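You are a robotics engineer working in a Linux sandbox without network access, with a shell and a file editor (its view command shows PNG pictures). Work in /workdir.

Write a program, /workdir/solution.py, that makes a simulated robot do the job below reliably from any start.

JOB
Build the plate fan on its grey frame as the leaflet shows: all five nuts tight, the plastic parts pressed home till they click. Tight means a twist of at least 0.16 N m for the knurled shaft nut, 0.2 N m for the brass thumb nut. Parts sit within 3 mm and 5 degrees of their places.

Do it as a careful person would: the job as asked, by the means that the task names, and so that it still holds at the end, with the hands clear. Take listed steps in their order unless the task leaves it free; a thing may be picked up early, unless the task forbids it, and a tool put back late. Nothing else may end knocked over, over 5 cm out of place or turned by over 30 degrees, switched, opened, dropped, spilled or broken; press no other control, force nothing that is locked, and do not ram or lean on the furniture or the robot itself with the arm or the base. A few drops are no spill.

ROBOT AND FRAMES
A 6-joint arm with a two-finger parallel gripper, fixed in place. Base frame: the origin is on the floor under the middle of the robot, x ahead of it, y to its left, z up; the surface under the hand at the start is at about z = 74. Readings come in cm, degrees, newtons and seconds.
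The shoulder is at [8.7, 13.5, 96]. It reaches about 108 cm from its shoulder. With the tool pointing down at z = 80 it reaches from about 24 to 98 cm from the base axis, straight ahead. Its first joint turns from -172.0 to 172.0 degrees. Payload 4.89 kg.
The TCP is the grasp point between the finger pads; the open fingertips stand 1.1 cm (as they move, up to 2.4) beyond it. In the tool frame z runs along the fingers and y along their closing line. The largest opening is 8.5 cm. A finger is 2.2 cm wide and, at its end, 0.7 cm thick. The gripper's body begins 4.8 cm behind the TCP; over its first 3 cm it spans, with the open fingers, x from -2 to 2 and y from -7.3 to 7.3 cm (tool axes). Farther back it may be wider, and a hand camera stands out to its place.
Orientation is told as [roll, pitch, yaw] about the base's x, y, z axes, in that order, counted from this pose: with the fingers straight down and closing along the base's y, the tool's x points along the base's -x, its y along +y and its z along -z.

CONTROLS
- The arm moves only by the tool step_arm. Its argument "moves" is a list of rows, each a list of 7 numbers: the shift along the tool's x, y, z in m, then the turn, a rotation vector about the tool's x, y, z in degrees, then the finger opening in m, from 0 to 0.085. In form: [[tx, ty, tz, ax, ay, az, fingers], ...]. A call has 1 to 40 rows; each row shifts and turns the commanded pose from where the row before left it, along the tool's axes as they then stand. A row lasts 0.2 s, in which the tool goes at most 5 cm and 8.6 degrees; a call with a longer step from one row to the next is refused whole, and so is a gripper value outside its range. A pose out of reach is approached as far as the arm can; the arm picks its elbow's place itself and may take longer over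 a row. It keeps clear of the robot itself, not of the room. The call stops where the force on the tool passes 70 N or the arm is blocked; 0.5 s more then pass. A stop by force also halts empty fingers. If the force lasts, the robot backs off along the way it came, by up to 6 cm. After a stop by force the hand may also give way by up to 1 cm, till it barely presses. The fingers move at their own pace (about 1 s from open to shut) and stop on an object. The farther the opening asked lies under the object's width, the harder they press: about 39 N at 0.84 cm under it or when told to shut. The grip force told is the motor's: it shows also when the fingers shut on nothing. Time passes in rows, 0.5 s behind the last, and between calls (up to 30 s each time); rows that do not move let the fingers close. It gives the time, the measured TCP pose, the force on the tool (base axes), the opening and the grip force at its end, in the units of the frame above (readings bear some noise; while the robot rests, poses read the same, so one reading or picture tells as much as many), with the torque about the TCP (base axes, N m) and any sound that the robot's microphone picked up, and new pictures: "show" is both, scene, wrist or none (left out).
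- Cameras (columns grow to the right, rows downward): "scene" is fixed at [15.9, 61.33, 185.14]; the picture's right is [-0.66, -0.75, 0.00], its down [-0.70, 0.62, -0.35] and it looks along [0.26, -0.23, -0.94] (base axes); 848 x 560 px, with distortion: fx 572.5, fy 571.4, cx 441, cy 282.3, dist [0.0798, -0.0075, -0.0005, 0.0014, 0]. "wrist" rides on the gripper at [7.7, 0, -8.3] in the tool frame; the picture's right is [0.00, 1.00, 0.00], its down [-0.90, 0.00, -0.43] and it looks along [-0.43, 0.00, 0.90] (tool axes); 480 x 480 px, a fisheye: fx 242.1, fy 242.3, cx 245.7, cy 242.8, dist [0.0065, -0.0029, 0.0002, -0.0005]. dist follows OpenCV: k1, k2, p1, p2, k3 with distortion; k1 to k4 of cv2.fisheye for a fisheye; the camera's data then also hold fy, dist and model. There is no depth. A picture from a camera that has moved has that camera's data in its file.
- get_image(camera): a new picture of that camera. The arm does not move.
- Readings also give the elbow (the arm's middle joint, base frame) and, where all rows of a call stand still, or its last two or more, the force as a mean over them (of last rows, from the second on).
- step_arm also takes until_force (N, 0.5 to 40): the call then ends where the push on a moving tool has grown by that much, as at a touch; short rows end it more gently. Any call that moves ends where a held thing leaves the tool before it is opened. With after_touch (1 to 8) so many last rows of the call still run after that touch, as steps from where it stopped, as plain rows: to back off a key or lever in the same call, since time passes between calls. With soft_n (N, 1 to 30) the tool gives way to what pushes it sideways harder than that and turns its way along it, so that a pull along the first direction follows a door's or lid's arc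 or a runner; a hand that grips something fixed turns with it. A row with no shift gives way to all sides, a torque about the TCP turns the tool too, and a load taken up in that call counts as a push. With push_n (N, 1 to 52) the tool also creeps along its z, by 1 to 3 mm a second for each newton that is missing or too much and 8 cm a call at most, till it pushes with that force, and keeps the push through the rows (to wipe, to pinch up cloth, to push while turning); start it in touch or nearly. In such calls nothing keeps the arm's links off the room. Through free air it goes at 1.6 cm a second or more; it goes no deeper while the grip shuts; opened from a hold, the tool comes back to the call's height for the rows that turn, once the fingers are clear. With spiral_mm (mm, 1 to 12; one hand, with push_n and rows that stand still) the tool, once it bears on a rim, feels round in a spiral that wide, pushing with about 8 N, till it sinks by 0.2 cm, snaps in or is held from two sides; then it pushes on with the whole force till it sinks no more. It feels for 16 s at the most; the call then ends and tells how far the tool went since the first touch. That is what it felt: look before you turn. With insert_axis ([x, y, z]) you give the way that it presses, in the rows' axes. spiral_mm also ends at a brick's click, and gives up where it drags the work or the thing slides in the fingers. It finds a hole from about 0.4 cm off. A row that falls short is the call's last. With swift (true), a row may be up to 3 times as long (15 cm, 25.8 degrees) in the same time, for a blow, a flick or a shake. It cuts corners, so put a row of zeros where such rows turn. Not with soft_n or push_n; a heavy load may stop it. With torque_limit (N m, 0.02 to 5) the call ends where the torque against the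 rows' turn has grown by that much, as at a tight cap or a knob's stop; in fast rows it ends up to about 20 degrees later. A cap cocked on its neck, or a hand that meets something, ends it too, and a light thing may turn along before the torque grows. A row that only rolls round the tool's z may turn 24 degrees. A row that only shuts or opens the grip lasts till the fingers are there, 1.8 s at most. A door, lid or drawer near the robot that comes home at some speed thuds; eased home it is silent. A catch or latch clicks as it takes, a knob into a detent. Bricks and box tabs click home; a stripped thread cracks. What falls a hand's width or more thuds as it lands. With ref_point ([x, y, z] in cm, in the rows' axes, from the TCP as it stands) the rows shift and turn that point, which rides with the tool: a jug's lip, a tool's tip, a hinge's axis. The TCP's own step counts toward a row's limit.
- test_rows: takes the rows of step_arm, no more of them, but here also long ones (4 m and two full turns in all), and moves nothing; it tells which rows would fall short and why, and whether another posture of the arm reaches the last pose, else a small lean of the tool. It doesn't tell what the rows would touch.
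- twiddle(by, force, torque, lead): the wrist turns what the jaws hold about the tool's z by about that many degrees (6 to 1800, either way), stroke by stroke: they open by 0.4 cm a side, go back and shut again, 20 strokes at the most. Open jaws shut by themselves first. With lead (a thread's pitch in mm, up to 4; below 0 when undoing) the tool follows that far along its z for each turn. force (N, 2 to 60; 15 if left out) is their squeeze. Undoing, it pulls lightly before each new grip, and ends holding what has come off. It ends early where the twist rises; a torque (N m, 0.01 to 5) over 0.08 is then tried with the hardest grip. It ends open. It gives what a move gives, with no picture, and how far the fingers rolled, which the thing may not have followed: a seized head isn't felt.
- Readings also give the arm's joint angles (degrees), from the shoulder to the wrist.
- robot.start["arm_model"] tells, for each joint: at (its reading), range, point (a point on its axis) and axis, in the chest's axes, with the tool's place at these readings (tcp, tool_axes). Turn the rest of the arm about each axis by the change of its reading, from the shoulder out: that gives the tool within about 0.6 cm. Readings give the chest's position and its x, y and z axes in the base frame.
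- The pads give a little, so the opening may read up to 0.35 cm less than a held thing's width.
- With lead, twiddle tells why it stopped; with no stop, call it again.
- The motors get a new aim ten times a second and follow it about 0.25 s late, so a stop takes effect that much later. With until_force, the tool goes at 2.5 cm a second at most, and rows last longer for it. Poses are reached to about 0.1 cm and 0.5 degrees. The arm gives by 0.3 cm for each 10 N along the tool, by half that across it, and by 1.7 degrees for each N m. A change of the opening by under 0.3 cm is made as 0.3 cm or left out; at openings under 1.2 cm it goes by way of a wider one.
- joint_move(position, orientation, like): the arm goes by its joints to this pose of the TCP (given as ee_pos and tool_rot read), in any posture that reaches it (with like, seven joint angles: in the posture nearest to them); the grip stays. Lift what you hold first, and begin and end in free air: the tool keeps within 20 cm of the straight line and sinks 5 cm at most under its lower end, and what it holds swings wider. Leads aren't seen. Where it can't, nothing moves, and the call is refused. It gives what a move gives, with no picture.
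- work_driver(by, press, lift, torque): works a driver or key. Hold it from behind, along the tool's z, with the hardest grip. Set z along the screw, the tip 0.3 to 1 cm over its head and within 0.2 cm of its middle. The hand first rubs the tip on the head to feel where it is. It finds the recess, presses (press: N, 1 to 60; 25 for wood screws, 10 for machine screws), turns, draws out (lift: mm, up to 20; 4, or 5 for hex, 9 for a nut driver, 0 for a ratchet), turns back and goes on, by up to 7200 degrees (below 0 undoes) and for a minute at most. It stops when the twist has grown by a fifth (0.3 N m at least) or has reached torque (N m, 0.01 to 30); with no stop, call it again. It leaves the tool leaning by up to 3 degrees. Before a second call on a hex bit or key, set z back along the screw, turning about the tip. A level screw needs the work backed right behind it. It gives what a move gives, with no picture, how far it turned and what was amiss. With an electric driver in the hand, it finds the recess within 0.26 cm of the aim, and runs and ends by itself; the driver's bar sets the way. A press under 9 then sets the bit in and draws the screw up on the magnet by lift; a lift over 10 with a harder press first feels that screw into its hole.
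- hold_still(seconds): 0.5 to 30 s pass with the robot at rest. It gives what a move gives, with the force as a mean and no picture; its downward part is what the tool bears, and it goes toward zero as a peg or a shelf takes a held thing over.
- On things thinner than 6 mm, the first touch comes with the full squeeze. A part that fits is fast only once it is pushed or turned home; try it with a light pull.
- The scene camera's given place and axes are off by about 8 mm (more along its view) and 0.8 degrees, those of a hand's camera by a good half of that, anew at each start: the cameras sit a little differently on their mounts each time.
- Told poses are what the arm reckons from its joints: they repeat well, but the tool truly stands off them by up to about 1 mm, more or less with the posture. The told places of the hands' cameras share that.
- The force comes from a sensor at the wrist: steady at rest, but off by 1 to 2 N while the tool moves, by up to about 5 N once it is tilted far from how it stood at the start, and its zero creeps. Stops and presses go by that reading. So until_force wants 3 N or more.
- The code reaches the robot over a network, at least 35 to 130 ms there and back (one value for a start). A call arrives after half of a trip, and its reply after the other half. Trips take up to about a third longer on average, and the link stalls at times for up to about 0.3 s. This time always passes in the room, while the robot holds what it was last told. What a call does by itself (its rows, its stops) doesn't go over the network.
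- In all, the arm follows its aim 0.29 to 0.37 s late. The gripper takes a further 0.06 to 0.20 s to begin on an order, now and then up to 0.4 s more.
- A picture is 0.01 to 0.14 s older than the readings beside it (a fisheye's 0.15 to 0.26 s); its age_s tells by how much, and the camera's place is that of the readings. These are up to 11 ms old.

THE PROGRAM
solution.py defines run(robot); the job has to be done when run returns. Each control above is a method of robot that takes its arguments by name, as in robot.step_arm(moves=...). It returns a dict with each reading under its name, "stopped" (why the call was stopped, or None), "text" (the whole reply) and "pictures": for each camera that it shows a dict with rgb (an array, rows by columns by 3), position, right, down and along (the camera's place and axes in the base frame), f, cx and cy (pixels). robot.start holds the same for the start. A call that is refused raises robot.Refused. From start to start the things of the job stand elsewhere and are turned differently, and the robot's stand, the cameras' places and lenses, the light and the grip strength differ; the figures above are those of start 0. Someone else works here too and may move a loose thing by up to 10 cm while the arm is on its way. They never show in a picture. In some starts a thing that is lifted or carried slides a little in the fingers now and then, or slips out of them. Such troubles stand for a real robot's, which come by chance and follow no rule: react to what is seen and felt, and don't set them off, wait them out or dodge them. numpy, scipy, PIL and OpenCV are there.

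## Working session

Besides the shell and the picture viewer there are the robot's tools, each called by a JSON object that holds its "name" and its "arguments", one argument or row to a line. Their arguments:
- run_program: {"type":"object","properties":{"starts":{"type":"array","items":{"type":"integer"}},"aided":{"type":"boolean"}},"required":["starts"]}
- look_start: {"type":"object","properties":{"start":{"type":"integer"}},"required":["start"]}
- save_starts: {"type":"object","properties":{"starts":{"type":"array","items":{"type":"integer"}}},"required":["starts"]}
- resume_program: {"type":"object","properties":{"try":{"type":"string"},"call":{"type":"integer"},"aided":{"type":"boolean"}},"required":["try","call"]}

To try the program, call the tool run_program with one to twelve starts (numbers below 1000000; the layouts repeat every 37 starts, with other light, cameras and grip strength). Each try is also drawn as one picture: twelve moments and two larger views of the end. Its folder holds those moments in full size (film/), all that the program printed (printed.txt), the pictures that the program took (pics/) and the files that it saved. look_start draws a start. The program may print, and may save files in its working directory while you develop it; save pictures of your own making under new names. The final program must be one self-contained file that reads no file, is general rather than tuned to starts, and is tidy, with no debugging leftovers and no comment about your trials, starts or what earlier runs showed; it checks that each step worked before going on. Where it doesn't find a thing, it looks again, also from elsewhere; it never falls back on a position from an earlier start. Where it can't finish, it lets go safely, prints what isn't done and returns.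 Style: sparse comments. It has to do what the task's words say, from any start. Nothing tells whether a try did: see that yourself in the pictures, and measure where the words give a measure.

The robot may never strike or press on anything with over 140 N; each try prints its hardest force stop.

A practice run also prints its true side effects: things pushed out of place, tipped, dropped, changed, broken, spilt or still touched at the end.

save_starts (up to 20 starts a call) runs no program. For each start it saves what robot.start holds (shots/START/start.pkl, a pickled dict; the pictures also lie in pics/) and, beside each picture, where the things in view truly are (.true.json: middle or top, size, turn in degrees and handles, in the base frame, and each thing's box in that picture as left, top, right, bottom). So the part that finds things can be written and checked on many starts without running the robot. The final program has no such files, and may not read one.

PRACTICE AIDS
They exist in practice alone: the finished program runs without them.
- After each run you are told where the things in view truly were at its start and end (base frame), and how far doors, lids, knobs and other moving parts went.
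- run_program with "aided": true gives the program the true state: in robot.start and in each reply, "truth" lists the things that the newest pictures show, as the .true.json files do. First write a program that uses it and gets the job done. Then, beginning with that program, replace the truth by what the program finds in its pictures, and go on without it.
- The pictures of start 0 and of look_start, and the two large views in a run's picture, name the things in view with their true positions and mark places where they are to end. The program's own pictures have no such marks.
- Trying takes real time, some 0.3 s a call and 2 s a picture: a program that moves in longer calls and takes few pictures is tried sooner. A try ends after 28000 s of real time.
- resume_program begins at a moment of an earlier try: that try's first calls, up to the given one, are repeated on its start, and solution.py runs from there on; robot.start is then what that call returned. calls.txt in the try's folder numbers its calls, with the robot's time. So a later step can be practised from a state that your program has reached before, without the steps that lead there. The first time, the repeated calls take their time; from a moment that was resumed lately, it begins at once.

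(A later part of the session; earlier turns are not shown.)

```bash
cd /workdir/dev; cat src/b_arm.py src/c_view.py
```

```text
class Arm:
    """The arm's readings, and its aim: the commanded pose, from which rows are counted."""
    UPPER_AND_FORE, WRIST, HAND, SIDE = 81.7, 10.0, 24.2, 13.3

    def __init__(self, robot):
        self.robot = robot
        self.axis = np.add(robot.start["chest position"], robot.start["arm_model"]["point"][0])
        self.grip = min(robot.start["finger_gap"], 8.5)
        self.aim, self.aim_rot = np.zeros(3), np.eye(3)
        self.heard = ""
        self.take(robot.start)

    def take(self, reply):
        self.reply = reply
        self.heard += str(reply.get("heard", ""))
        self.pos = np.array(reply["ee_pos"], float)
        self.rot = Rotation.from_euler("xyz", reply["tool_rot"], degrees=True).as_matrix() @ DOWN
        self.gap = reply["finger_gap"]
        joints = reply["joint angles"]
        rough = joints[0] - joints[-1]
        self.yaw = rough + wrap(reply["tool_rot"][2] - rough)
        self.tilt = reply["tool_rot"][1]
        if np.linalg.norm(self.pos - self.aim) > 0.2:
            self.aim = self.pos
        if np.degrees(Rotation.from_matrix(self.rot.T @ self.aim_rot).magnitude()) > 0.45:
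            self.aim_rot = self.rot
        return reply

    @property
    def height(self):
        return self.pos[2] - BENCH

    def outward(self, xy):
        """The first joint's angle with the tool over xy."""
        v = np.asarray(xy[:2]) - self.axis[:2]
        return bearing_of(v) - np.degrees(np.arcsin(min(1.0, self.SIDE / np.hypot(*v))))

    def slack(self, pos, yaw=0.0, tilt=0.0):
        """How much farther the arm could stretch at this pose."""
        flange = pos - self.HAND * attitude(yaw, tilt)[:, 2] - self.axis
        along = np.sqrt(np.maximum(flange[..., 0] ** 2 + flange[..., 1] ** 2 - self.SIDE ** 2, 0.0))
        cos, sin = heading(tilt)
        return self.UPPER_AND_FORE - np.hypot(along - self.WRIST * cos, flange[..., 2] - self.WRIST * sin)

    def roll(self, xy, yaw):
        """The last joint's angle at this place and yaw."""
        return wrap(self.outward(xy) - yaw)

    def rows(self, poses):
        rows = []
        for (last, last_rot), (pos, rot) in zip([(self.aim, self.aim_rot), *poses], poses):
            turn = Rotation.from_matrix(last_rot.T @ rot).as_rotvec(degrees=True)
            rows.append([float(v) for v in (*(last_rot.T @ (pos - last) / 100), *turn, self.grip / 100)])
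        return rows

    def run(self, poses, **options):
        """Through these poses; False if something stopped it."""
        for i in range(0, len(poses), 40):
            reply = self.robot.step_arm(moves=self.rows(poses[i:i + 40]), **options)
            self.aim, self.aim_rot = poses[i:i + 40][-1]
            if self.take(reply)["stopped"]:
                return False
        return True

    def reaches(self, pos, yaw, tilt):
        """Whether the hand can come down to this pose from above."""
        way = self.line(pos + SAFE * UP, yaw, tilt)[::-4][::-1] + [(pos, attitude(yaw, tilt))]
        return "would fall short" not in self.robot.test_rows(moves=self.rows(way))

    def line(self, pos, yaw, tilt):
        """Poses along a straight line, with the last joint turning evenly."""
        yaw = self.outward(pos) - self.roll(pos, yaw)
        for count in range(1, 400):
            t = np.linspace(0, 1, count + 1)
            places = self.aim + t[:, None] * (pos - self.aim)
            swing = np.array([self.outward(place) for place in places])
            yaws = swing + (1 - t) * (self.yaw - swing[0]) + t * (yaw - swing[-1])
            tilts = self.tilt + t * (tilt - self.tilt)
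            if np.linalg.norm(places[1] - places[0]) < 3.5 and np.hypot(np.diff(yaws), np.diff(tilts)).max() < 7:
                break
        return [(places[i], attitude(yaws[i], tilts[i])) for i in range(1, count + 1)]

    def move(self, pos, yaw, tilt=0.0, exact=False):
        """Through free air. It lands from a little above, which takes the arm out of its dead band."""
        rot, goal = attitude(yaw, tilt), pos
        for _ in range(5):
            if not self.run(self.line(goal + 0.6 * UP, yaw, tilt) + [(goal + 0.3 * UP, rot), (goal, rot), (goal, rot)]):
                return False
            miss = (pos - self.pos) * (1, 1, 0.4)
            if np.linalg.norm(miss) < (0.035 if exact else 0.3) and self.aim_rot is rot:
                break
            goal = goal + 0.6 * (pos - self.pos) if self.aim is goal else pos
        return np.linalg.norm(miss) < 0.3

    def shift(self, by, step, **options):
        goal, count = self.aim + by, int(np.linalg.norm(by) / step) + 1
        way = [(place, self.aim_rot) for place in np.linspace(self.aim, goal, count + 1)[1:]]
        return self.run(way, **options) and np.linalg.norm(self.pos - goal) < 0.4

    def rise(self, by, step, **options):
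        return self.shift(by * UP, step, **options)

    def stay(self, rows=1, **options):
        return self.run([(self.aim, self.aim_rot)] * rows, **options)

    def fingers(self, gap):
        self.grip = float(np.clip(gap, 0.0, 8.5))
        self.stay()


class View:
    """One picture. A hand camera's place is the TCP plus a lever, its axes the told ones turned by a twist."""

    def __init__(self, picture, arm=None, mount=None):
        self.picture = picture
        self.told = np.array([picture["right"], picture["down"], picture["along"]], float)
        self.axes, self.pos = self.told, np.array(picture["position"], float)
        rgb = picture["rgb"].astype(np.float32)
        self.usable = np.ones(rgb.shape[:2], np.uint8)
        if arm is not None:
            self.tcp, self.tool = arm.pos, arm.rot
            self.remount(mount)
            self.mask_hand(arm.gap)
        soft = cv2.blur(rgb, (5, 5))
        green = (soft[..., 1] > 1.3 * soft[..., 0]) & (soft[..., 1] > 1.12 * soft[..., 2]) & (soft[..., 1] > 45)
        mat = np.median(soft[green], axis=0) if green.mean() > 0.02 else MAT
        self.rgb = rgb * np.float32(np.divide(MAT, mat))

    def remount(self, mount):
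        self.pos = self.tcp + mount[:3] @ self.told
        self.axes = Rotation.from_rotvec(mount[3:6], degrees=True).as_matrix().T @ self.told

    def mask_hand(self, gap):
        rows, cols = np.indices(self.usable.shape)
        self.usable[np.hypot(cols - self.picture["cx"], rows - self.picture["cy"]) > 1.05 * self.picture["f"]] = 0
        for box in hand_points(gap)[:-2]:
            self.usable[self.region(self.tcp + box @ self.tool.T)] = 0
        self.usable = cv2.erode(self.usable, np.ones((5, 5), np.uint8))

    def region(self, points, margin=0):
        """The pixels that a convex thing with these points covers."""
        mask = np.zeros_like(self.usable)
        cv2.fillConvexPoly(mask, cv2.convexHull(self.project(points).round().astype(np.int32)), 1)
        return cv2.dilate(mask, np.ones((2 * margin + 1,) * 2, np.uint8)) > 0

    def outlines(self):
        soft = cv2.GaussianBlur(np.sqrt(np.maximum(self.rgb, 0) + 4), (0, 0), 0.9)
        return np.tanh(np.sqrt((cv2.Sobel(soft, -1, 1, 0) ** 2 + cv2.Sobel(soft, -1, 0, 1) ** 2).sum(2)) / 6)

    def project(self, points):
        p, k = self.picture, self.picture["dist"]
        x, y, z = np.moveaxis((np.asarray(points) - self.pos) @ self.axes.T, -1, 0)
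        if p["model"] == "fisheye":
            r = np.hypot(x, y) + 1e-9
            t = np.arctan2(r, z)
            scale = t * np.polyval([*k[3::-1], 1.0], np.minimum(t * t, 3.0)) / r
            u, v = x * scale, y * scale
        else:
            a, b = np.clip([x, y] / np.maximum(z, 1e-3), -1.5, 1.5)
            r2 = a * a + b * b
            scale = np.polyval([k[4], k[1], k[0], 1.0], r2)
            u = a * scale + 2 * k[2] * a * b + k[3] * (r2 + 2 * a * a)
            v = b * scale + 2 * k[3] * a * b + k[2] * (r2 + 2 * b * b)
        return np.stack([p["f"] * u + p["cx"], p["fy"] * v + p["cy"]], -1)

    def sample(self, pixels):
        """Colours at a 2-D array of pixels, and which of them show the room."""
        pixels = pixels.astype(np.float32)
        return (cv2.remap(self.rgb, pixels, None, cv2.INTER_CUBIC, borderMode=cv2.BORDER_REPLICATE),
                cv2.remap(self.usable, pixels, None, cv2.INTER_NEAREST) > 0)

    def plan(self, centre, half, height, step):
        """The picture as a map of a level plane: rows along x, columns along y."""
        points = lattice(centre, half, step) + height * UP
        return (points[..., 0], points[..., 1], *self.sample(self.project(points)))


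def shades(rgb):
    """Colour as its difference from the bench mat: two hues and, weighted lightly, the brightness."""
    def features(c):
        c = np.maximum(np.asarray(c, np.float32), 0)
        total = c.sum(-1) + 45
        return np.stack([(c[..., 0] - c[..., 1]) / total, (c[..., 2] - c[..., 1]) / total, 0.2 * np.log(total)], -1)
    return features(rgb) - features(MAT)


def foreign(rgb):
    """0 on the mat, even in shadow, up to 1 on anything that is not green."""
    rgb = np.maximum(rgb, 0)
    green = (rgb[..., 1] - np.maximum(rgb[..., 0], 0.8 * rgb[..., 2] + 0.2 * rgb[..., 0])) / (rgb[..., 1] + 12)
    return np.clip((0.24 - green) / 0.16, 0, 1)


def find_edges(view, points, normals, rims, reach):
    """For each model point the nearby pixel with the strongest step of its tint, and the way across the edge."""
    pixels = view.project(points)
    along = view.project(points + 0.01 * np.cross(normals, UP)) - pixels
    along /= np.linalg.norm(along, axis=1, keepdims=True)
    across = along[:, ::-1] * (1, -1)
    across *= np.sign(((view.project(points + 0.01 * normals) - pixels) * across).sum(1))[:, None]
    steps = np.arange(-reach - 1, reach + 1.01, 0.25)
    grid = pixels[:, None, None] + steps[:, None, None] * across[:, None, None] + np.array([[-1], [0], [1]]) * along[:, None, None]
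    rgb, seen = view.sample(grid.reshape(len(points), -1, 2))
    level = (rgb * rims[:, None, 7:]).sum(2).reshape(len(points), -1, 3).mean(2)
    drop = level[:, :-6] - level[:, 6:]
    best = drop.argmax(1)
    inner = np.clip(best, 1, drop.shape[1] - 2)
    before, peak, after = (drop[np.arange(len(points)), inner + i] for i in (-1, 0, 1))
    shift = steps[inner + 3] + 0.125 * (before - after) / np.minimum(before - 2 * peak + after, -1e-6)
    # A low side that faces the camera would blur into the edge above it.
    side = ((view.project(points - rims[:, 6:7] * UP) - pixels) * across).sum(1)
    expected = seen.all(1) & ((side < 0.5) | (side > 3.5))
    return pixels + shift[:, None] * across, across, expected, expected & (best == inner) & (peak > 5)


def edge_errors(view, points, edges):
    pixels, across, _, found = edges
    return ((view.project(points[found]) - pixels[found]) * across[found]).sum(1)


def fit_rims(view, rims, pose, reaches=(5, 3, 2, 1.5), free=(0, 1, 2), hidden=None):
    """Refines pose (x, y, yaw, rise) on the picture's edges; also gives the share and number of edge points met."""
    pose, free = np.array([*pose, 0.0][:4], float), list(free)
    shown = rims if hidden is None else rims[~hidden(view, placed(rims[:, :3], pose), pose)]

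    def points(change):
        moved = pose.copy()
        moved[free] += change
        return placed(shown[:, :3], moved) + moved[3] * UP

    for reach in reaches:
        edges = find_edges(view, points(0), shown[:, 3:6] @ spin(pose[2]).T, shown, reach)
        if edges[3].sum() < 10:
            return pose, 0.0, 0
        fit = least_squares(lambda c: np.r_[edge_errors(view, points(c), edges), 0.1 * c], np.zeros(len(free)),
                            loss="cauchy", f_scale=0.25 * reach)
        pose[free] += fit.x
    met = int((np.abs(edge_errors(view, points(0), edges)) < 0.7).sum())
    return pose, met / edges[2].sum(), met


def match(view, kind, centre, half, step):
    """Places (likeness, x, y, yaw) where the picture shows the kind's top face with mat round it, the best first."""
    outer = kind.face[0][0]
    margin = 2.6 if kind is IMPELLER else 1.5
    size = int(((np.hypot(*outer) if kind.square else outer) + margin) / step) + 1
    x, y, rgb, seen = view.plan(centre, half + size * step, kind.top, step)
    image = shades(rgb) * seen[..., None]
    energy, mat = (image ** 2).sum(2), (1 - foreign(rgb)) * seen
    u, v = np.indices((2 * size + 1,) * 2) * step - size * step
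    blur = max(0.5, np.linalg.norm(view.pos - at(centre, kind.top)) / view.picture["f"] / step)
    best, turn = np.zeros(x.shape, np.float32), np.zeros(x.shape)
    for yaw in np.arange(0, 180, 80 * step) if kind.square else (0.0,):
        c, s = heading(yaw)

        def beyond(extent):
            if kind.square:
                return np.maximum(np.abs(c * u + s * v) - extent[0], np.abs(c * v - s * u) - extent[1])
            return np.hypot(u, v) - extent

        face = np.zeros((*u.shape, 3), np.float32) + np.float32(MAT)
        for extent, colour in kind.face:
            face += np.clip(0.5 - beyond(extent) / step, 0, 1)[..., None] * (colour - face)
        window = np.float32(beyond(outer) < (0.0 if kind in (GUARD, IMPELLER) else 0.8))
        model = shades(cv2.GaussianBlur(face, (0, 0), blur)) * window[..., None]
        common = sum(cv2.filter2D(image[..., i], -1, model[..., i]) for i in range(3))
        likeness = 2 * common / (cv2.filter2D(energy, -1, window) + (model ** 2).sum())
        if kind is not GUARD:
            around = np.float32(np.abs(beyond(outer) - margin + 0.5) < 0.5)
            likeness *= np.minimum(cv2.filter2D(mat, -1, around / around.sum()) / 0.62, 1)
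        turn[likeness > best] = yaw
        best = np.maximum(best, likeness)
    peaks = (best > 0.6) & (best == cv2.dilate(best, np.ones((size, size), np.uint8))) & seen
    peaks &= np.hypot(x - centre[0], y - centre[1]) <= half
    return sorted(zip(best[peaks].tolist(), x[peaks], y[peaks], turn[peaks]), reverse=True)


def search_frame(view, centre, half, step, openings=0.7):
    """The frame's likeliest pose near centre: solid where its plate and ring are, mat in its openings and round it."""
    size = int(18 / step)
    u, v = np.indices((2 * size + 1,) * 2) * step - size * step
    layers = []
    for height in (0.4, 5.5):
        x, y, rgb, seen = view.plan(centre, half + size * step, height, step)
        layers.append(np.float32((2 * foreign(rgb) - 1) * seen))
    ring = np.float32(np.abs(np.hypot(u, v) - 8.05) < 0.35)
    ring_score = cv2.filter2D(layers[1], -1, ring / ring.sum())
    best = (-1.0, None)
    for yaw in range(0, 360, 4):
        c, s = heading(yaw)
        a, b = c * u + s * v, c * v - s * u
        solid = frame_relief(a, b) > 0
        near = cv2.dilate(np.uint8(solid), np.ones((int(4 / step),) * 2, np.uint8)) > 0
        middle = np.hypot(u, v) < 7.0
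        model = sum(sign * mask / mask.sum() for sign, mask in (
            (1, solid & ~middle), (-1, near & ~solid & ~middle), (openings, solid & middle), (-openings, ~solid & middle)))
        score = (cv2.filter2D(layers[0], -1, np.float32(model)) + 0.6 * ring_score) / (2.6 + 2 * openings)
        score[np.hypot(x - centre[0], y - centre[1]) > half] = -1
        i = np.unravel_index(score.argmax(), score.shape)
        best = max(best, (float(score[i]), (x[i], y[i], yaw)), key=lambda item: item[0])
    return best


def behind_frame(fitted):
    """A test for points that the frame or its fitted parts hide from a view; the guard is seen through."""
    solid = [step for step in fitted if step.kind is not GUARD]

    def hidden(view, points, pose):
        rays = view.pos - points
        rises = np.r_[np.arange(0.45, 6, 0.2), np.arange(6, 11, 0.4)]
        samples = points[:, None] + rises[:, None] * (rays / rays[:, 2:])[:, None]
        x, y, z = np.moveaxis(local(samples, pose), -1, 0)
        return (frame_relief(x, y, solid) > z).any(1)
    return hidden


def calibrate(views, poses, mount):
    """The hand camera's mount and the frame's pose, from views of the bare frame with its pose in each."""
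    rims, hidden = frame_rims(), behind_frame(())
    shown = [rims[~hidden(view, placed(rims[:, :3], pose), pose)] for view, pose in zip(views, poses)]
    state = np.r_[mount, poses[0][:3]]

    def errors(state):
        for view in views:
            view.remount(state)
        return np.concatenate([edge_errors(view, placed(r[:, :3], state[6:]), e) for view, r, e in zip(views, shown, edges)]
                              + [state[:6] - mount])

    for scale, reach in ((3.0, 2.0), (0.5, 3.0), (0.4, 2.0), (0.35, 1.5)):
        edges = [find_edges(view, placed(r[:, :3], pose) + pose[3] * UP, r[:, 3:6] @ spin(pose[2]).T, r, reach)
                 for view, r, pose in zip(views, shown, poses)]
        state = least_squares(errors, state, loss="cauchy", f_scale=scale).x
        met = (np.abs(errors(state)) < 0.7).sum() / sum(e[2].sum() for e in edges)
        poses = [(*state[6:], 0.0)] * len(views)
    return state[:6], state[6:], met


def guard_turn(view, centre):
    """The guard's yaw, from the four arms that stand out of its rim."""
    yaws = np.arange(0.0, 90.0, 0.5)
    angles = (yaws[:, None] + (45, 135, 225, 315)).ravel()
    spots = np.multiply.outer(np.linspace(9.0, 10.7, 6), np.c_[heading(angles).T, 0 * angles]) + at(centre, 3.55)
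    rgb, seen = view.sample(view.project(spots))
    dark = ((foreign(rgb) - 0.3) * seen).reshape(6, -1, 4).sum((0, 2))
    return yaws[np.convolve(np.r_[dark[-4:], dark, dark[:4]], np.ones(9), "valid").argmax()]


def fit_part(view, kind, pose, reaches=(3, 2, 1.5)):
    pose, share, _ = fit_rims(view, part_rims(kind), pose, reaches, (0, 1, 2) if kind.period else (0, 1))
    return pose[:3], share


@dataclass(eq=False)
class Find:
    kind: Kind
    pose: tuple
    likeness: float
    rival: float = 0.0    # by how much another kind fits that place better

    @property
    def rank(self):
        return self.likeness - 2 * self.rival

    @property
    def sure(self):
        return self.likeness > 0.72 and not self.rival


def identify(view, kinds, centre, half, step):
    finds = [Find(kind, pose, likeness) for kind in kinds for likeness, *pose in match(view, kind, centre, half, step)]
    for find in finds:
        find.rival = max(other.likeness - find.likeness for other in finds
                         if apart(other.pose, find.pose) < min(max(other.kind.bulk, find.kind.bulk), 8.5))
    return [find for find in finds if find.rank > 0.55]


class Ground:
    """Where a view shows the mat, and the bench: the mat with the things that lie on it."""
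    STEP = 0.3

    def __init__(self, view, centre, half):
        x, y, rgb, seen = view.plan(centre, half, 0.0, self.STEP)
        self.eye, self.corner = view.pos, np.array([x[0, 0], y[0, 0]])
        self.mat = (foreign(cv2.blur(rgb, (2, 2))) < 0.5) & seen
        self.bench = binary_fill_holes(self.mat)

    def islands(self):
        _, _, stats, middles = cv2.connectedComponentsWithStats(np.uint8(self.bench & ~self.mat))
        area = stats[1:, cv2.CC_STAT_AREA] * self.STEP ** 2
        return list(self.corner + self.STEP * middles[1:, ::-1][(area > 0.9) & (area < 400)])

    def behind(self, layer, points):
        """Whether the layer (mat or bench) is seen through each point, so that nothing else stands there."""
        drop = np.maximum(self.eye[2] - points[..., 2:], 1e-3)
        feet = self.eye[:2] + (points[..., :2] - self.eye[:2]) * (self.eye[2] - BENCH) / drop
        cells = np.clip((feet - self.corner) / self.STEP + 1.5, 0, len(layer) + 1).astype(int)
        return np.pad(layer, 1)[cells[..., 0], cells[..., 1]]


@dataclass
class Grasp:
    pos: np.ndarray
    yaw: float
    tilt: float
    width: float

    @property
    def pose(self):
        return self.pos, self.yaw, self.tilt

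    @property
    def gap(self):
        return min(8.5, self.width + 1.6)


class Hold:
    """A part in the fingers, and how it looked there when they had shut."""

    def __init__(self, kind, pose, grasp, arm, view):
        self.kind, self.source, self.grasp = kind, pose, grasp
        self.foot = arm.rot.T @ (at(pose, 0) - arm.pos) * (1, 0, 1)
        turn = pose[2] - arm.yaw
        self.turn = 90 * round(turn / 90) if kind.square else turn if kind is GUARD else 0.0
        face = rim(kind.rims[0] if kind.square else kind.width / 2, kind.top, 0.0, PALE)[:, :3]
        self.pixels = np.nonzero(view.region(placed(face, pose), 3) & (view.usable > 0))
        self.looks = view.outlines()[self.pixels]
        body = rim(kind.rims[0] if kind.square else 2.1 if kind is GUARD else kind.bulk, 0.0, 0.0, PALE)[:, :3]
        self.hides = view.region(placed(np.vstack([body, body + kind.height * UP]), pose), 6)

    def slide(self, view):
        """By how many pixels it has slid along the pads; infinite if it no longer looks the same."""
        rows, cols = self.pixels
        outlines, shifts = view.outlines(), np.arange(-40, 41)
        alike = [np.corrcoef(self.looks, outlines[rows + shift, cols])[0, 1] for shift in shifts]
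        return abs(shifts[np.argmax(alike)]) if max(alike) > 0.42 else np.inf
```

```bash
cd /workdir/dev; cat src/d_site.py src/e_job.py
```

```text
class Site:
    """What is known of the bench, and the moves by which the hand looks at it."""

    def __init__(self, robot):
        self.robot, self.arm = robot, Arm(robot)
        wrist = robot.start["pictures"]["wrist"]
        lever = np.subtract(wrist["position"], self.arm.pos)
        self.camera = self.arm.rot.T @ lever
        self.mount = np.r_[np.array([wrist["right"], wrist["down"], wrist["along"]]) @ lever, 0.0, 0.0, 0.0]
        self.frame = self.hold = None
        self.fitted, self.loose, self.grounds = [], [], []

    @property
    def hang(self):
        """How far the fingertips or the held part reach below the TCP."""
        return 3.0 if self.hold is None else -(self.arm.rot @ self.hold.foot)[2]

    def has(self, kind):
        return any(step.kind is kind for step in self.fitted)

    def in_reach(self, points, spare=1.5):
        return self.arm.slack(np.asarray(points) * (1, 1, 0) + (BENCH + SAFE + 5) * UP) > spare

    def lift(self):
        for _ in range(3):
            if self.arm.height < SAFE + self.hang - 0.4:
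                self.arm.rise(SAFE + self.hang - self.arm.height, 1.5)

    def travel(self, pos, yaw, tilt=0.0, exact=False):
        """Up, across and, feeling for anything in the way, down."""
        self.lift()
        above = at(pos, max(SAFE + self.hang, pos[2] - BENCH))
        if not self.arm.move(above, yaw, tilt):
            return False
        if above[2] > pos[2] + 0.7 and not self.arm.rise(pos[2] + 0.6 - self.arm.aim[2], 0.5, until_force=6):
            return False
        return self.arm.move(pos, yaw, tilt, exact) if exact or above[2] > pos[2] else True

    def picture(self):
        view = View(self.robot.get_image(camera="wrist")["pictures"]["wrist"], self.arm, self.mount)
        if self.hold is not None:
            view.usable[self.hold.hides] = 0
        return view

    def scene(self):
        return View(self.robot.get_image(camera="scene")["pictures"]["scene"])

    def look(self, xy, height, yaw=None):
        """A picture with the camera over xy, or as near to that as the arm reaches."""
        arm, out = self.arm, self.arm.outward(xy)
        for yaw, tilt in ((out, 0), (out + 155, 0), (out + 155, 25)) if yaw is None else ((yaw, 0),):
            pos = at(xy, height) - attitude(yaw, tilt) @ self.camera
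            pos[2] = max(pos[2], BENCH + SAFE + self.hang)
            if arm.slack(pos, yaw, tilt) > 1.5:
                break
        away = np.r_[heading(bearing_of(pos - arm.axis)), 0.0]
        while arm.slack(pos, yaw, tilt) < 1.5:
            pos -= away
        while apart(pos, arm.axis) < 25:
            pos += away
        self.travel(pos, arm.outward(pos) - np.clip(arm.roll(pos, yaw), -165, 165), tilt)
        return self.picture()

    def find_frame(self):
        """Where it last stood, else where the scene camera sees it, with the arm swung out of the way."""
        arm, guess = self.arm, self.frame
        openings = 0.0 if self.has(IMPELLER) else 0.7
        for swing in (None, -20, 50, 10, -50, None):
            if guess is not None:
                view = self.look(guess, 34)
                score, pose = search_frame(view, guess, 14, 0.3, openings)
                if score > 0.48:
                    self.frame = np.array(pose)
                    return view
            if swing is not None:
                self.travel(at(arm.axis[:2] + 40 * heading(swing), 32), swing)
            scene = self.scene()
            middle = scene.pos + scene.axes[2] * (BENCH - scene.pos[2]) / scene.axes[2][2]
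            score, pose = search_frame(scene, middle, 50, 0.5, openings)
            guess = pose if score > 0.35 else None
        raise Failed("the frame was not found")

    def calibrate(self):
        for _ in range(3):
            views = [self.find_frame()]
            centre, out = self.frame[:2], self.arm.outward(self.frame)
            views += [self.look(centre, 24.5, out + turn) for turn in (-135, -45, 45, 135)]
            views += [self.look(centre + 9 * heading(out + turn), 28, out) for turn in (-90, 90)]
            poses = [fit_rims(view, frame_rims(), search_frame(view, centre, 2.5, 0.25)[1], free=(0, 1, 2, 3),
                              hidden=behind_frame(()))[0] for view in views]
            mount, frame, met = calibrate(views, poses, self.mount)
            if met > 0.78:
                self.mount, self.frame = mount, frame
                self.grounds += [Ground(view, frame, 45) for view in views]
                return
        raise Failed("the frame could not be measured")

    def fit_frame(self, view, reaches=(7, 4, 2.5, 1.5)):
        pose, share, met = fit_rims(view, frame_rims(), self.frame, reaches, hidden=behind_frame(self.fitted))
        return pose[:3], share, met

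    def measure_frame(self, place):
        """The frame lies loose, so it is measured anew for every part."""
        guarded = self.has(GUARD)
        for _ in range(3):
            xy = placed([*place, 0.0], self.frame) if guarded else self.frame
            out = self.arm.outward(xy)
            yaw = bearing_of(xy[:2] - self.frame[:2]) + 90 if guarded else self.frame[2]
            yaw = out + wrap(yaw - out, 180 if guarded else 90)
            for turn in (0, 90, 180):
                pose, share, met = self.fit_frame(self.look(xy, 24.5, yaw + turn))
                if share > (0.35 if guarded else 0.65) and met > 70:
                    self.frame = pose
                    return
                if share < 0.2:
                    break
            self.frame = self.fit_frame(self.find_frame())[0]
        raise Failed("the frame could not be measured")

    def frame_stayed(self, view, place):
        pose, share, _ = self.fit_frame(view, (3, 2, 1.5))
        return share > 0.27 and apart(*(placed([*place, 0.0], p) for p in (pose, self.frame))) < 0.2

    def note(self, view, centre, half, step):
        kinds = {step.kind for step in LEAFLET[len(self.fitted):]}
        finds = [find for find in identify(view, kinds, centre, half, step) if apart(find.pose, self.frame) > 10]
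        self.loose += finds
        return finds

    def survey(self, spacing, height):
        """Looks from above at everything that lies on the mat, and at whatever those looks bring into sight."""
        self.grounds.append(Ground(self.scene(), self.frame, 75))
        spots = [spot for ground in self.grounds for spot in ground.islands()]
        done = []
        while True:
            spots = [spot for spot in spots if 9 < apart(spot, self.frame) < 70 and apart(spot, self.arm.axis) < 107
                     and all(apart(spot, other) > spacing for other in done)]
            if not spots:
                return
            last = max(spots, key=lambda spot: bearing_of(spot - self.arm.axis[:2]))
            done.append(np.mean([spot for spot in spots if apart(spot, last) < spacing], axis=0))
            view = self.look(done[-1], height)
            self.note(view, done[-1], spacing + 8, 0.0045 * height)
            self.grounds.append(Ground(view, done[-1], 55))
            spots += self.grounds[-1].islands()

    def locate(self, kind):
        """The pose of a loose part of this kind, measured from straight above."""
        for spacing, height in ((16, 36), (11, 31), (8, 27), (None, None)):
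            for _ in range(12):
                guesses = [find for find in self.loose if find.kind is kind]
                if not guesses:
                    break
                xy = max(guesses, key=lambda find: find.rank).pose
                view = self.look(xy, 24)
                self.loose = [find for find in self.loose if apart(find.pose, xy) > 9]
                finds = [find for find in self.note(view, xy, 13, 0.1) if apart(find.pose, xy) < 2.5]
                for find in finds:
                    if find.kind is kind and find.sure:
                        x, y, yaw = find.pose
                        pose, share = fit_part(view, kind, (x, y, guard_turn(view, (x, y)) if kind is GUARD else yaw))
                        if share > 0.35:
                            find.pose = pose
                            return pose
                self.loose = [find for find in self.loose if find.kind is not kind or find not in finds]
            if spacing:
                self.survey(spacing, height)
        raise Failed(f"no {kind.name} was found")

    def known(self):
        """The likeliest finds, one for each place and no more of a kind than are still to be fitted."""
        left, kept = [step.kind for step in LEAFLET[len(self.fitted):]], []
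        for find in sorted(self.loose, key=lambda find: -find.likeness):
            if find.sure and find.kind in left and all(apart(find.pose, other.pose) > 1.5 for other in kept):
                kept.append(find)
                left.remove(find.kind)
        return kept

    def relief(self, points, skip=None):
        """Height of the frame and of the loose parts, but for the one at skip, over points of the bench."""
        x, y, _ = np.moveaxis(local(points, self.frame), -1, 0)
        heights = frame_relief(x, y, self.fitted) * 1.0
        for find in self.known():
            if skip is None or apart(find.pose, skip) > 1.5:
                x, y, _ = np.moveaxis(local(points, find.pose), -1, 0)
                solids = [(np.hypot(x, y) < GUARD.bulk, 3.7)] if find.kind is GUARD else []
                for mask, height in solids + part_solids(find.kind, x, y):
                    heights = np.maximum(heights, mask * height)
        return heights

    def on_bench(self, points):
        return np.any([ground.behind(ground.bench, points) for ground in self.grounds], axis=0)

    def crowding(self, grasps, part):
        """For each grasp, how near the hand comes to known things and how much of it is in unseen space."""
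        points = lattice(part, 18, 0.4).reshape(-1, 3)
        heights = self.relief(points, skip=part)
        tops = (points + heights[:, None] * UP)[heights > 0]
        costs = []
        for grasp in grasps:
            boxes, rot = hand_boxes(grasp.gap), attitude(grasp.yaw, grasp.tilt)
            body = hand_points(grasp.gap + 1)[:-1].reshape(-1, 3) * (1.15, 1.1, 1)
            near = ((tops - grasp.pos) @ rot)[:, None]
            outside = np.maximum(np.maximum((boxes[:, 0] - near) * (1, 1, 0), near - boxes[:, 1]), 0)
            room = np.linalg.norm(outside, axis=2).min(initial=2.0)
            unseen = (~self.on_bench(grasp.pos + body @ rot.T)).sum()
            costs.append(np.interp(room, (0, 0.5, 1.2, 2), (300, 40, 4, 0)) + min(unseen, 100))
        return np.array(costs)

    def easiest(self, grasps, part):
        """The least crowded of the grasps that the arm reaches, upright if that can be."""
        arm = self.arm
        grasps = [grasp for grasp in grasps if abs(arm.roll(grasp.pos, grasp.yaw)) < 166 and
                  min(arm.slack(grasp.pos + rise * UP, grasp.yaw, grasp.tilt) for rise in (0, SAFE + 1)) > 1.2]
        effort = [abs(arm.roll(grasp.pos, grasp.yaw)) / 200 + (100 + grasp.tilt if grasp.tilt else 0) for grasp in grasps]
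        for i in np.argsort(self.crowding(grasps, part) + effort):
            if arm.reaches(*grasps[i].pose):
                return grasps[i]
        return None

    def free_spot(self, kind, near):
        """A bare piece of the mat that the upright hand reaches."""
        points = lattice(self.frame, 60, 1.0)
        room = distance_transform_edt(self.on_bench(points) & (self.relief(points) == 0))
        usable = self.in_reach(points, 4) & (np.linalg.norm((points - self.arm.axis)[..., :2], axis=2) > 38)
        spots = points[usable & (room > kind.bulk + 1)]
        costs = np.hypot(*(spots[:, :2] - near[:2]).T) - 8 * np.minimum(room[usable & (room > kind.bulk + 1)], kind.bulk + 6)
        for _ in range(6 if len(spots) else 0):
            spot = spots[costs.argmin()]
            ground = Ground(self.look(spot, 24 + kind.bulk), spot, kind.bulk + 4)
            patch = lattice(spot, kind.bulk + 1, 0.3).reshape(-1, 3)
            patch = patch[np.linalg.norm(patch - spot, axis=1) < kind.bulk + 1]
            if (~ground.behind(ground.mat, patch)).sum() < 2 + 0.01 * len(patch):
                return spot
            costs[np.linalg.norm(spots - spot, axis=1) < 6] += 1000
        raise Failed(f"no room was found to set the {kind.name} down")


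class Job(Site):
    def plan_grasp(self, kind, pose, foot=0.0):
        """Where the upright hand cannot get at a part, it leans."""
        for tilts in ((0,), (0, 15, 25, 35, 45, 52)):
            grasps = []
            for tilt in tilts:
                for turn, width in kind.sides():
                    fingers = attitude(pose[2] + turn, tilt)[:, 2]
                    tips = at(pose, foot + kind.tips + 1.1 * heading(tilt)[1]) + fingers * (1, 1, 0)
                    if width < kind.width + 0.1 or tilt and width < 7:
                        grasps.append(Grasp(tips - tip_length(width) * fingers, pose[2] + turn, tilt, width))
            grasp = self.easiest(grasps, pose)
            if grasp and (len(tilts) > 1 or self.crowding([grasp], pose)[0] < 150):
                return grasp
        raise Failed(f"the {kind.name} lies out of reach")

    def hover(self, kind, grasp):
        self.arm.fingers(grasp.gap)
        return self.travel(grasp.pos + (kind.height - kind.tips + 0.8) * UP, grasp.yaw, grasp.tilt, exact=True)

    def close_on(self, grasp):
        arm = self.arm
        if not arm.rise(grasp.pos[2] - arm.pos[2], 0.3, until_force=5):
            return False
        arm.fingers(grasp.width - 1.5)
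        if abs(arm.gap - grasp.width) < 0.35:
            return True
        arm.fingers(grasp.gap)
        return False

    def grasp(self, kind, pose, grasp):
        if not self.hover(kind, grasp):
            return False
        seen, share = fit_part(self.picture(), kind, pose, (5, 3, 2, 1.5))
        if share < 0.25 or apart(seen, pose) > (0.5 if grasp.tilt else 0.25) or not self.close_on(grasp):
            return False
        self.hold = Hold(kind, pose, grasp, self.arm, self.picture())
        self.loose = [find for find in self.loose if apart(find.pose, pose) > 2]
        self.lift()
        return True

    def holding(self):
        return abs(self.arm.gap - self.hold.grasp.width) < 0.5

    def let_go(self):
        self.arm.fingers(self.hold.grasp.width + 1.0)
        self.hold = None

    def put_down(self, spot=None):
        """Sets the held part on the bench at spot, or else where it was taken from."""
        hold, taken = self.hold, self.hold.grasp
        grasp = None if spot is None else self.easiest(
            [Grasp(spot - attitude(yaw, taken.tilt) @ hold.foot, yaw, taken.tilt, taken.width) for yaw in range(0, 360, 15)], spot)
        if grasp is None:
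            grasp, spot = taken, hold.source
        if self.holding() and self.travel(grasp.pos + 2.5 * UP, grasp.yaw, grasp.tilt):
            self.arm.rise(-3.0, 0.15, until_force=4)
        self.loose.append(Find(hold.kind, (*spot[:2], 0.0), 1.0))
        self.let_go()
        self.lift()

    def pick(self, kind):
        """A part that only the leaning hand gets at is first set down where the upright hand does."""
        for _ in range(10):
            pose = self.locate(kind)
            grasp = self.plan_grasp(kind, pose)
            spot = self.free_spot(kind, pose) if grasp.tilt else None
            if self.grasp(kind, pose, grasp):
                if spot is None:
                    return
                self.put_down(spot)
        raise Failed(f"the {kind.name} could not be picked up")

    def way_nearer(self, places):
        """The shortest slide of the frame over bare mat that brings these places on it into reach."""
        home = bearing_of(self.arm.axis[:2] - self.frame[:2])
        grounds = [Ground(self.look(self.frame[:2] + 17 * heading(home + turn), 30), self.frame, 48) for turn in (-80, 0, 80)]
        points = lattice(self.frame, 42, 0.5).reshape(-1, 3)
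        points = points[~np.any([ground.behind(ground.mat, points) for ground in grounds], axis=0)]
        points = points[beyond_frame(local(points, self.frame)) > 0.7]
        weights = np.where(self.on_bench(points), 1.0, 10.0)
        ways = []
        for turn in range(-80, 81, 8):
            swept = np.zeros(len(points), bool)
            for length in range(1, 26):
                shift = length * np.r_[heading(home + turn), 0.0]
                swept |= beyond_frame(local(points - shift, self.frame)) < min(0.2 * length, 2.0)
                if self.in_reach(placed(places, self.frame) + shift, 2.5).all():
                    ways.append((length + 3 * weights[swept].sum(), shift))
                    break
        if not ways:
            raise Failed("the frame stands out of reach")
        return min(ways, key=lambda way: way[0])[1]

    def bring_near(self, step):
        """Slides the frame, held at its axis, until the upright hand reaches the step's seat."""
        places = [(*place, 0.0) for place in (STUDS if step.place in STUDS else [step.place])]
        for _ in range(4):
            self.measure_frame(step.place)
            if self.in_reach(placed(places, self.frame), 1.0).all():
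                return
            shift = self.way_nearer(places)
            self.measure_frame(SHAFT)
            kind, foot = [(SPINDLE, 0.0), *((done.kind, done.home) for done in self.fitted if done.place == SHAFT)][-1]
            grasp = self.plan_grasp(kind, self.frame, foot)
            if self.hover(kind, grasp) and self.close_on(grasp):
                start = self.arm.pos
                self.arm.shift(shift, 0.3, until_force=30)
                self.frame[:2] += (self.arm.pos - start)[:2]
                self.arm.fingers(grasp.gap)
        raise Failed("the frame could not be brought into reach")

    def seat_yaw(self, step):
        period = step.kind.period or 90
        out = self.arm.outward(placed([*step.place, 0.0], self.frame))
        return out + wrap(self.frame[2] - self.hold.turn - out, period)

    def seat(self, step, foot):
        """The TCP's place and yaw that hold the part over its seat, with its foot at this height."""
        yaw = self.seat_yaw(step)
        return placed([*step.place, foot], self.frame) - attitude(yaw) @ self.hold.foot, yaw

    def lower(self, step):
        """Down until the part rests; where it hangs on an edge, the hand pushes lightly, then feels for the hole."""
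        arm = self.arm
        if step.snug < step.clear - 1:
            if arm.rise(step.snug + 0.9 + self.hang - arm.height, 0.3, until_force=4):
                arm.move(*self.seat(step, step.snug + 0.3), exact=True)
        stalls = 0
        while stalls < 3 and self.holding():
            before = arm.height
            arm.rise(step.rest - 0.3 + self.hang - arm.height, 0.15, until_force=4)
            if arm.height - self.hang < step.rest + 0.2:
                arm.stay(3, push_n=5)
                return arm.height - self.hang > step.home - 0.3 and self.holding()
            if before - arm.height < 0.1:
                stalls += 1
                if stalls == 1:
                    arm.stay(4, push_n=8)
                elif stalls == 2:
                    arm.stay(4, push_n=8, spiral_mm=2.5)
        return False

    def insert(self, step):
        for _ in range(2):
            if not self.holding() or not self.travel(*self.seat(step, step.clear + 0.6), exact=True):
                return False
            view = self.picture()
            if not self.holding() or self.hold.slide(view) > 1 or not self.frame_stayed(view, step.place):
                return False
            if self.lower(step):
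                return True
            if self.holding() and step.kind is not GUARD:
                self.measure_frame(step.place)
        return False

    def feel_top(self, step):
        """Sets the fingertips on the part's top and gives its foot's height."""
        arm, kind = self.arm, step.kind
        gap = {IMPELLER: 4.5, NUT: 1.4, THUMB: 1.2}.get(kind, 0.0)
        length = kind.height + tip_length(gap)
        arm.rise(step.rest + length + 0.6 - arm.height, 1.0)
        arm.fingers(gap)
        arm.rise(step.home - step.rest - 1.0, 0.15, until_force=4)
        return arm.height - length

    def press(self, step):
        arm = self.arm
        self.let_go()
        self.feel_top(step)
        for force in range(8, 37, 4):
            if "snap" in arm.heard or "click" in arm.heard:
                break
            arm.stay(5, push_n=force)
        if "snap" not in arm.heard and "click" not in arm.heard:
            raise Failed(f"the {step.kind.name} did not click")

    def tighten(self, step):
        arm = self.arm
        self.hold = None
        for _ in range(7):
            reply = arm.take(self.robot.twiddle(by=1800, lead=step.pitch, torque=step.twist))
            arm.grip = arm.gap
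            if "rose to the torque" in reply["text"]:
                if self.feel_top(step) < step.home + 0.25:
                    return
                break
        raise Failed(f"the {step.kind.name} did not go tight on its seat")

    def fit(self, step):
        for _ in range(8):
            self.bring_near(step)
            self.pick(step.kind)
            self.arm.heard = ""
            if self.insert(step):
                break
            self.put_down()
        else:
            raise Failed(f"the {step.kind.name} did not go onto its seat")
        if step.pressed:
            self.press(step)
        elif step.pitch:
            self.tighten(step)
        else:
            self.let_go()
        self.lift()
        self.fitted.append(step)

    def build(self):
        if self.frame is None:
            self.calibrate()
        for step in LEAFLET[len(self.fitted):]:
            self.fit(step)

    def withdraw(self):
        if self.hold is not None:
            self.put_down()
        self.lift()
        self.arm.rise(8.0, 2.0)


def run(robot):
    job = Job(robot)
    try:
        job.build()
    except (Failed, robot.Refused) as trouble:
        left = ", ".join(step.kind.name for step in LEAFLET[len(job.fitted):])
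        print(f"Stopped: {trouble}. Not fitted: {left}.")
    else:
        print("The fan is built.")
    job.withdraw()
```

```bash
cd /workdir/dev; cat w.sh build.sh ed.py tracer.py ev.py load.py; ls /workdir/runs | tail -40; cat /workdir/solution.py
```

```text
#!/bin/sh
# w.sh [args for tracer.run]; snapshots the code so that later edits don't disturb a run
cat > /workdir/solution.py <<X
import sys
sys.path.insert(0,'/workdir/dev')
def run(robot):
    import tracer
    tracer.run(robot$1)
X
cd /workdir/dev; cat src/*.py > fan.py
def sub(f,a,b):
    f='/workdir/dev/src/'+f; s=open(f).read(); assert s.count(a)==1,(f,a,s.count(a)); open(f,'w').write(s.replace(a,b))
def between(f,a,b,new):
    f='/workdir/dev/src/'+f; s=open(f).read(); assert s.count(a)==1,(f,a,s.count(a)); i=s.index(a); j=s.index(b,i) if b else len(s); open(f,'w').write(s[:i]+new+s[j:])
A,M,B,C,D,J='a_head.py','a_models.py','b_arm.py','c_view.py','d_site.py','e_job.py'
import pickle,time,os,sys,numpy as np
import fan
from spy import Spy
def fmt(x):
    if isinstance(x,fan.Step): return f'{x.kind.name}@{x.place}'
    if isinstance(x,fan.Kind): return x.name
    if isinstance(x,fan.Grasp): return 'G'+fmt((x.pos-(0,0,74),x.yaw,x.tilt,x.width))
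    if isinstance(x,fan.View): return 'view'
    if isinstance(x,(tuple,list,np.ndarray)): return '('+' '.join(fmt(y) for y in x)+')'
    if isinstance(x,(float,np.floating)): return f'{x:.2f}'
    return str(x)
def run(robot,state=None,body=None,pics=True):
    spy=Spy(robot); t0=time.time(); ev=open('events.txt','w'); jobs=[]
    def say(*a):
        l=f'{spy.n} '+' '.join(a); ev.write(l+'\n'); ev.flush(); spy.note(l)
    def hook(cls,name,extra=None):
        fn=getattr(cls,name)
        def w(self,*a,**k):
            try: r=fn(self,*a,**k)
            except Exception as e: say(name,*map(fmt,a),'RAISED',repr(e)); raise
            say(name,*map(fmt,a),'->',fmt(r),extra(self,r) if extra else ''); return r
        setattr(cls,name,w)
    J=fan.Job
    for n in ('locate','free_spot','put_down','insert','feel_top','survey','way_nearer','recover','plan_grasp','close_on','frame_stayed'):
        if hasattr(J,n): hook(J,n)
    hook(J,'grasp',lambda s,r:f'gap {s.arm.gap} yaw {s.arm.yaw:.0f} tilt {s.arm.tilt:.0f} '+(fmt(s.hold.foot) if s.hold else ''))
    hook(J,'lower',lambda s,r:f'foot {s.arm.height-s.hang:.2f} F {s.arm.reply["contact_force"]}')
    hook(J,'fit_frame',lambda s,r:'d'+fmt(r[0][:3]-s.frame)); hook(fan.Hold,'slide')
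    hook(J,'calibrate',lambda s,r:fmt(s.mount)+fmt(s.frame)); hook(J,'find_frame',lambda s,r:fmt(s.frame))
    hook(J,'press',lambda s,r:f'F {s.arm.reply["contact_force"]} h {s.arm.height:.2f} {s.arm.heard}'); hook(J,'tighten')
    fp=fan.fit_part
    def fit_part(view,kind,pose,*a):
        r=fp(view,kind,pose,*a); say('fit_part',kind.name,'d'+fmt(r[0]-pose),fmt(r[1])); return r
    fan.fit_part=fit_part
    pic=J.picture
    def picture(s):
        v=pic(s); tag=sys._getframe(1).f_code.co_name
        if tag=='look': tag=sys._getframe(2).f_code.co_name.strip('<>')
        if pics: pickle.dump(dict(tag=tag,cam=v.picture,ee=s.arm.pos,rot=s.arm.rot,gap=s.arm.gap,mount=s.mount,frame=s.frame,n=len(s.fitted),truth=spy.last.get('truth')),open(f'p{spy.n:04d}_{tag}.pkl','wb'))
        return v
    J.picture=picture
    holding=J.holding
    def holding2(s):
        r=holding(s)
        if not r and not getattr(s.hold,'told',0):
            s.hold.told=1; o=spy.get_image(camera='wrist'); key={'shaft nut':'shaft nut','thumb nut':'thumb'}.get(s.hold.kind.name,s.hold.kind.name)
            pickle.dump(dict(tag='slip',cam=o['pictures']['wrist'],ee=s.arm.pos,rot=s.arm.rot,gap=s.arm.gap,mount=s.mount,frame=s.frame,n=len(s.fitted),truth=o.get('truth')),open(f'p{spy.n:04d}_slip.pkl','wb'))
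            say('SLIP False',s.hold.kind.name,'tcp',fmt(s.arm.pos-(0,0,74)),'src',fmt(s.hold.source),str([(q['centre'],q['tilt']) for q in o.get('truth',[]) if key in q['name']]))
        return r
    J.holding=holding2
    fit=J.fit
    def fit2(s,step):
        fit(s,step); say('DONE',fmt(step),f'real {time.time()-t0:.0f}s cpu {time.process_time():.0f}s')
        pickle.dump(dict(mount=s.mount,frame=s.frame,n=len(s.fitted),loose=[(f.kind.name,f.pose,f.likeness,f.rival) for f in s.loose],grounds=s.grounds,camera=s.camera),open(f'state{spy.n}.pkl','wb'))
    J.fit=fit2
    init=J.__init__
    def init2(s,r):
        if state:
            st=pickle.load(open(state,'rb')); K={q.kind.name:q.kind for q in fan.LEAFLET}
            s.robot=r; s.arm=fan.Arm(r); s.hold=None
            s.mount,s.frame,s.grounds,s.camera=st['mount'],st['frame'],st['grounds'],st['camera']; s.fitted=list(fan.LEAFLET[:st['n']]); s.loose=[fan.Find(K[a],*b) for a,*b in st['loose']]
        else: init(s,r)
    J.__init__=init2
    if body: body(J(spy),say)
    else: fan.run(spy)
    print(f'real {time.time()-t0:.0f}s')
import sys,glob,re
# anomalies in the events of a run
for d in sorted(glob.glob(f'/workdir/runs/{sys.argv[1]}*')):
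    L=open(d+'/events.txt').read().split('\n'); print('==',d.split('/')[-1],sum('DONE' in l for l in L),'done',[l for l in L if 'DONE' in l][-1:][0].split('real')[1] if any('DONE' in l for l in L) else '')
    skip=sys.argv[2] if len(sys.argv)>2 else '@@@'
    for l in L:
        w=l.split()
        if len(w)<2: continue
        if re.search(skip,l): break
        bad='False' in l or 'RAISED' in l or w[1] in('put_down','way_nearer','recover') or (w[1]=='slide' and w[-1]!='0') or (w[1] in('survey','find_frame') and int(w[0])>80)
        if w[1]=='fit_frame':
            m=re.search(r'\) ([\d.]+) (\d+)\) d\((\S+) (\S+) (\S+)\)',l); sh,met,dx,dy,dt=map(float,m.groups()); n=sum('DONE' in q for q in L[:L.index(l)])
            bad=sh<(0.4 if n>=15 else 0.65) or abs(dx)>.12 or abs(dy)>.12 or abs(dt)>.6
        if w[1]=='fit_part': bad=float(w[-1])<0.5
        if bad: print('  ',l[:150])
import pickle,numpy as np,types,time,cv2
from fan import *
from mont import mont
def load(path):
    D=pickle.load(open(path,'rb')); st=D['start']; w=st['pictures']['wrist']
    told=np.array([w['right'],w['down'],w['along']])
    D['mount']=np.r_[told@(w['position']-st['ee_pos']),0,0,0]
    return D
def mk(d,mount):
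    if d['cam']['model']!='fisheye': return View(d['cam'])
    a=types.SimpleNamespace(pos=np.array(d['ee']),rot=np.array([d['cam'][k] for k in('right','down','along')]).T@np.array([[0,1,0],[-.9028,0,-.4301],[-.4301,0,.9028]]),gap=d['gap'])
    return View(d['cam'],a,mount)
def overlay(v,P,k=2,col=(255,0,0),im=None,mask=True):
    if im is None:
        im=np.clip(v.rgb,0,255).astype('u1')
        if mask: im[v.usable==0]=im[v.usable==0]//2+np.array([60,0,60],'u1')
        im=cv2.resize(im,None,fx=k,fy=k,interpolation=cv2.INTER_CUBIC)
    for u in v.project(P): cv2.circle(im,tuple(int(round(x)) for x in (u+.5)*k-.5),1,col,-1)
    return im
import glob
def V(f):
    d=pickle.load(open(f,'rb')); a=types.SimpleNamespace(pos=d['ee'],rot=d['rot'],gap=d['gap']); v=View(d['cam'],a,d['mount']); v.d=d; return v
def P(run,pat=''): return [f for f in sorted(glob.glob(f'/workdir/runs/{run}/p[0-9]*.pkl')) if pat in f.split('/')[-1]]
def tile(f,name,half=4,h=None,idx=0):
    v=V(f); ts=sorted([q for q in v.d['truth'] if name in q['name']],key=lambda q:apart(q['centre'],v.pos)); t=ts[idx]
    x,y,rgb,seen=v.plan(t['centre'],half,(t['foot_top_z'][1]-74) if h is None else h,half/100); return np.clip(rgb,0,255).astype('u1'),t
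def byn(run,n,pat): return [f for f in P(run,pat) if pickle.load(open(f,'rb'))['n']==n]
002_start1
003_start0
004_start0
005_start0
006_start0
007_start0
007_start10
007_start2
007_start4
007_start7
007_start9
008_start0
009_start0
010_start0
011_start0
012_start0
013_start0
014_start0
014_start2
015_start2
016_start0
017_start10
017_start2
017_start3
017_start6
017_start7
017_start9
018_start37
018_start38
018_start39
018_start40
018_start41
018_start42
018_start45
018_start46
018_start47
018_start48
018_start6
018_start7
import sys
sys.path.insert(0,'/workdir/dev')
def run(robot):
    import tracer
    tracer.run(robot)
```

```bash
cd /workdir/runs; grep -H "SLIP" 01[78]*/events.txt | cut -c1-230; grep -H -B1 -A1 "slide view -> [1-9i]" 01[78]*/events.txt | grep slide | cut -c1-100; cat ../dev/spy.py
```

```text
018_start41/events.txt:448 SLIP False cover tcp (64.71 17.08 17.03) src (66.30 4.09 86.92) []
018_start41/events.txt:573 SLIP False sleeve tcp (31.25 80.12 17.00) src (31.20 80.21 0.00) [([33.0, 69.9, 75.8], 0), ([34.4, 80.1, 74.8], 90), ([52.3, 49.2, 81.4], 0), ([40.1, 64.9, 75.8], 0)]
018_start42/events.txt:354 SLIP False capacitor tcp (53.73 57.65 16.39) src (53.75 57.69 55.47) [([53.6, 57.7, 75.3], 0)]
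018_start46/events.txt:205 SLIP False rotor tcp (56.74 24.36 18.65) src (56.79 24.37 0.00) [([56.8, 24.4, 76.9], 0)]
018_start46/events.txt:751 SLIP False guard tcp (77.06 17.07 19.27) src (77.06 17.07 84.92) [([56.4, 56.3, 81.4], 0), ([72.3, 57.8, 81.4], 0), ([73.8, 41.9, 81.4], 0), ([57.9, 40.3, 81.4], 0), ([77.1, 17.1, 76.5], 0)]
018_start6/events.txt:279 SLIP False nose cap tcp (44.79 -38.43 15.75) src (27.07 -55.57 0.00) [([49.6, -41.7, 76.6], 102)]
017_start10/events.txt:116 slide view -> 1 
017_start3/events.txt:58 slide view -> 1 
017_start7/events.txt:153 slide view -> 1 
017_start9/events.txt:117 slide view -> 1 
018_start37/events.txt:495 slide view -> 1 
018_start38/events.txt:131 slide view -> 1 
018_start38/events.txt:156 slide view -> 1 
018_start38/events.txt:576 slide view -> 1 
018_start39/events.txt:554 slide view -> 1 
018_start39/events.txt:584 slide view -> 1 
018_start41/events.txt:95 slide view -> 1 
018_start41/events.txt:421 slide view -> 7 
018_start42/events.txt:459 slide view -> 1 
018_start42/events.txt:489 slide view -> 1 
018_start46/events.txt:466 slide view -> 3 
018_start47/events.txt:96 slide view -> 1 
018_start48/events.txt:164 slide view -> 1 
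018_start6/events.txt:545 slide view -> 1 
018_start6/events.txt:558 slide view -> 1 
018_start7/events.txt:128 slide view -> 3 
018_start7/events.txt:197 slide view -> 1 
018_start7/events.txt:261 slide view -> 6 
018_start7/events.txt:530 slide view -> 1 
018_start7/events.txt:557 slide view -> 1 
import numpy as np,time,pickle
class Spy:
    """logs every call into log.txt"""
    def __init__(s,r):
        s.r=r; s.start=r.start; s.Refused=r.Refused; s.n=0; s.f=open('log.txt','w'); s.truth={}; s.last=None; s.t0=time.time()
    def note(s,*a):
        s.f.write('# '+' '.join(str(x) for x in a)+'\n'); s.f.flush()
    def __getattr__(s,name):
        fn=getattr(s.r,name)
        def call(**k):
            o=fn(**k); s.n+=1; s.last=o
            kk={a:b for a,b in k.items() if a!='moves'}
            l=f"{s.n} {name[:4]} {len(k['moves']) if 'moves' in k else ''} {kk if kk else ''}"
            if 'ee_pos' in o:
                p=np.array(o['ee_pos'])-(0,0,74)
                l+=f" p{p.round(2).tolist()} r{np.round(o['tool_rot'],1).tolist()} F{np.round(o.get('mean force',o['contact_force']),1).tolist()} M{np.round(o['moment'],2).tolist()} g{o['finger_gap']}/{o['grasp_force']}"
                ex=[x for x in o['text'].split('\n') if not x.startswith(('time','ee_pos','tool_rot','contact_force','moment','finger_gap','grasp_force','joint angles','elbow','chest','mean force','truth'))]
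                if ex: l+=' | '+' | '.join(ex)[:400]
            s.f.write(l+'\n'); s.f.flush()
            if 'truth' in o and name=='get_image': s.seen=o['truth']
            return o
        return call
```

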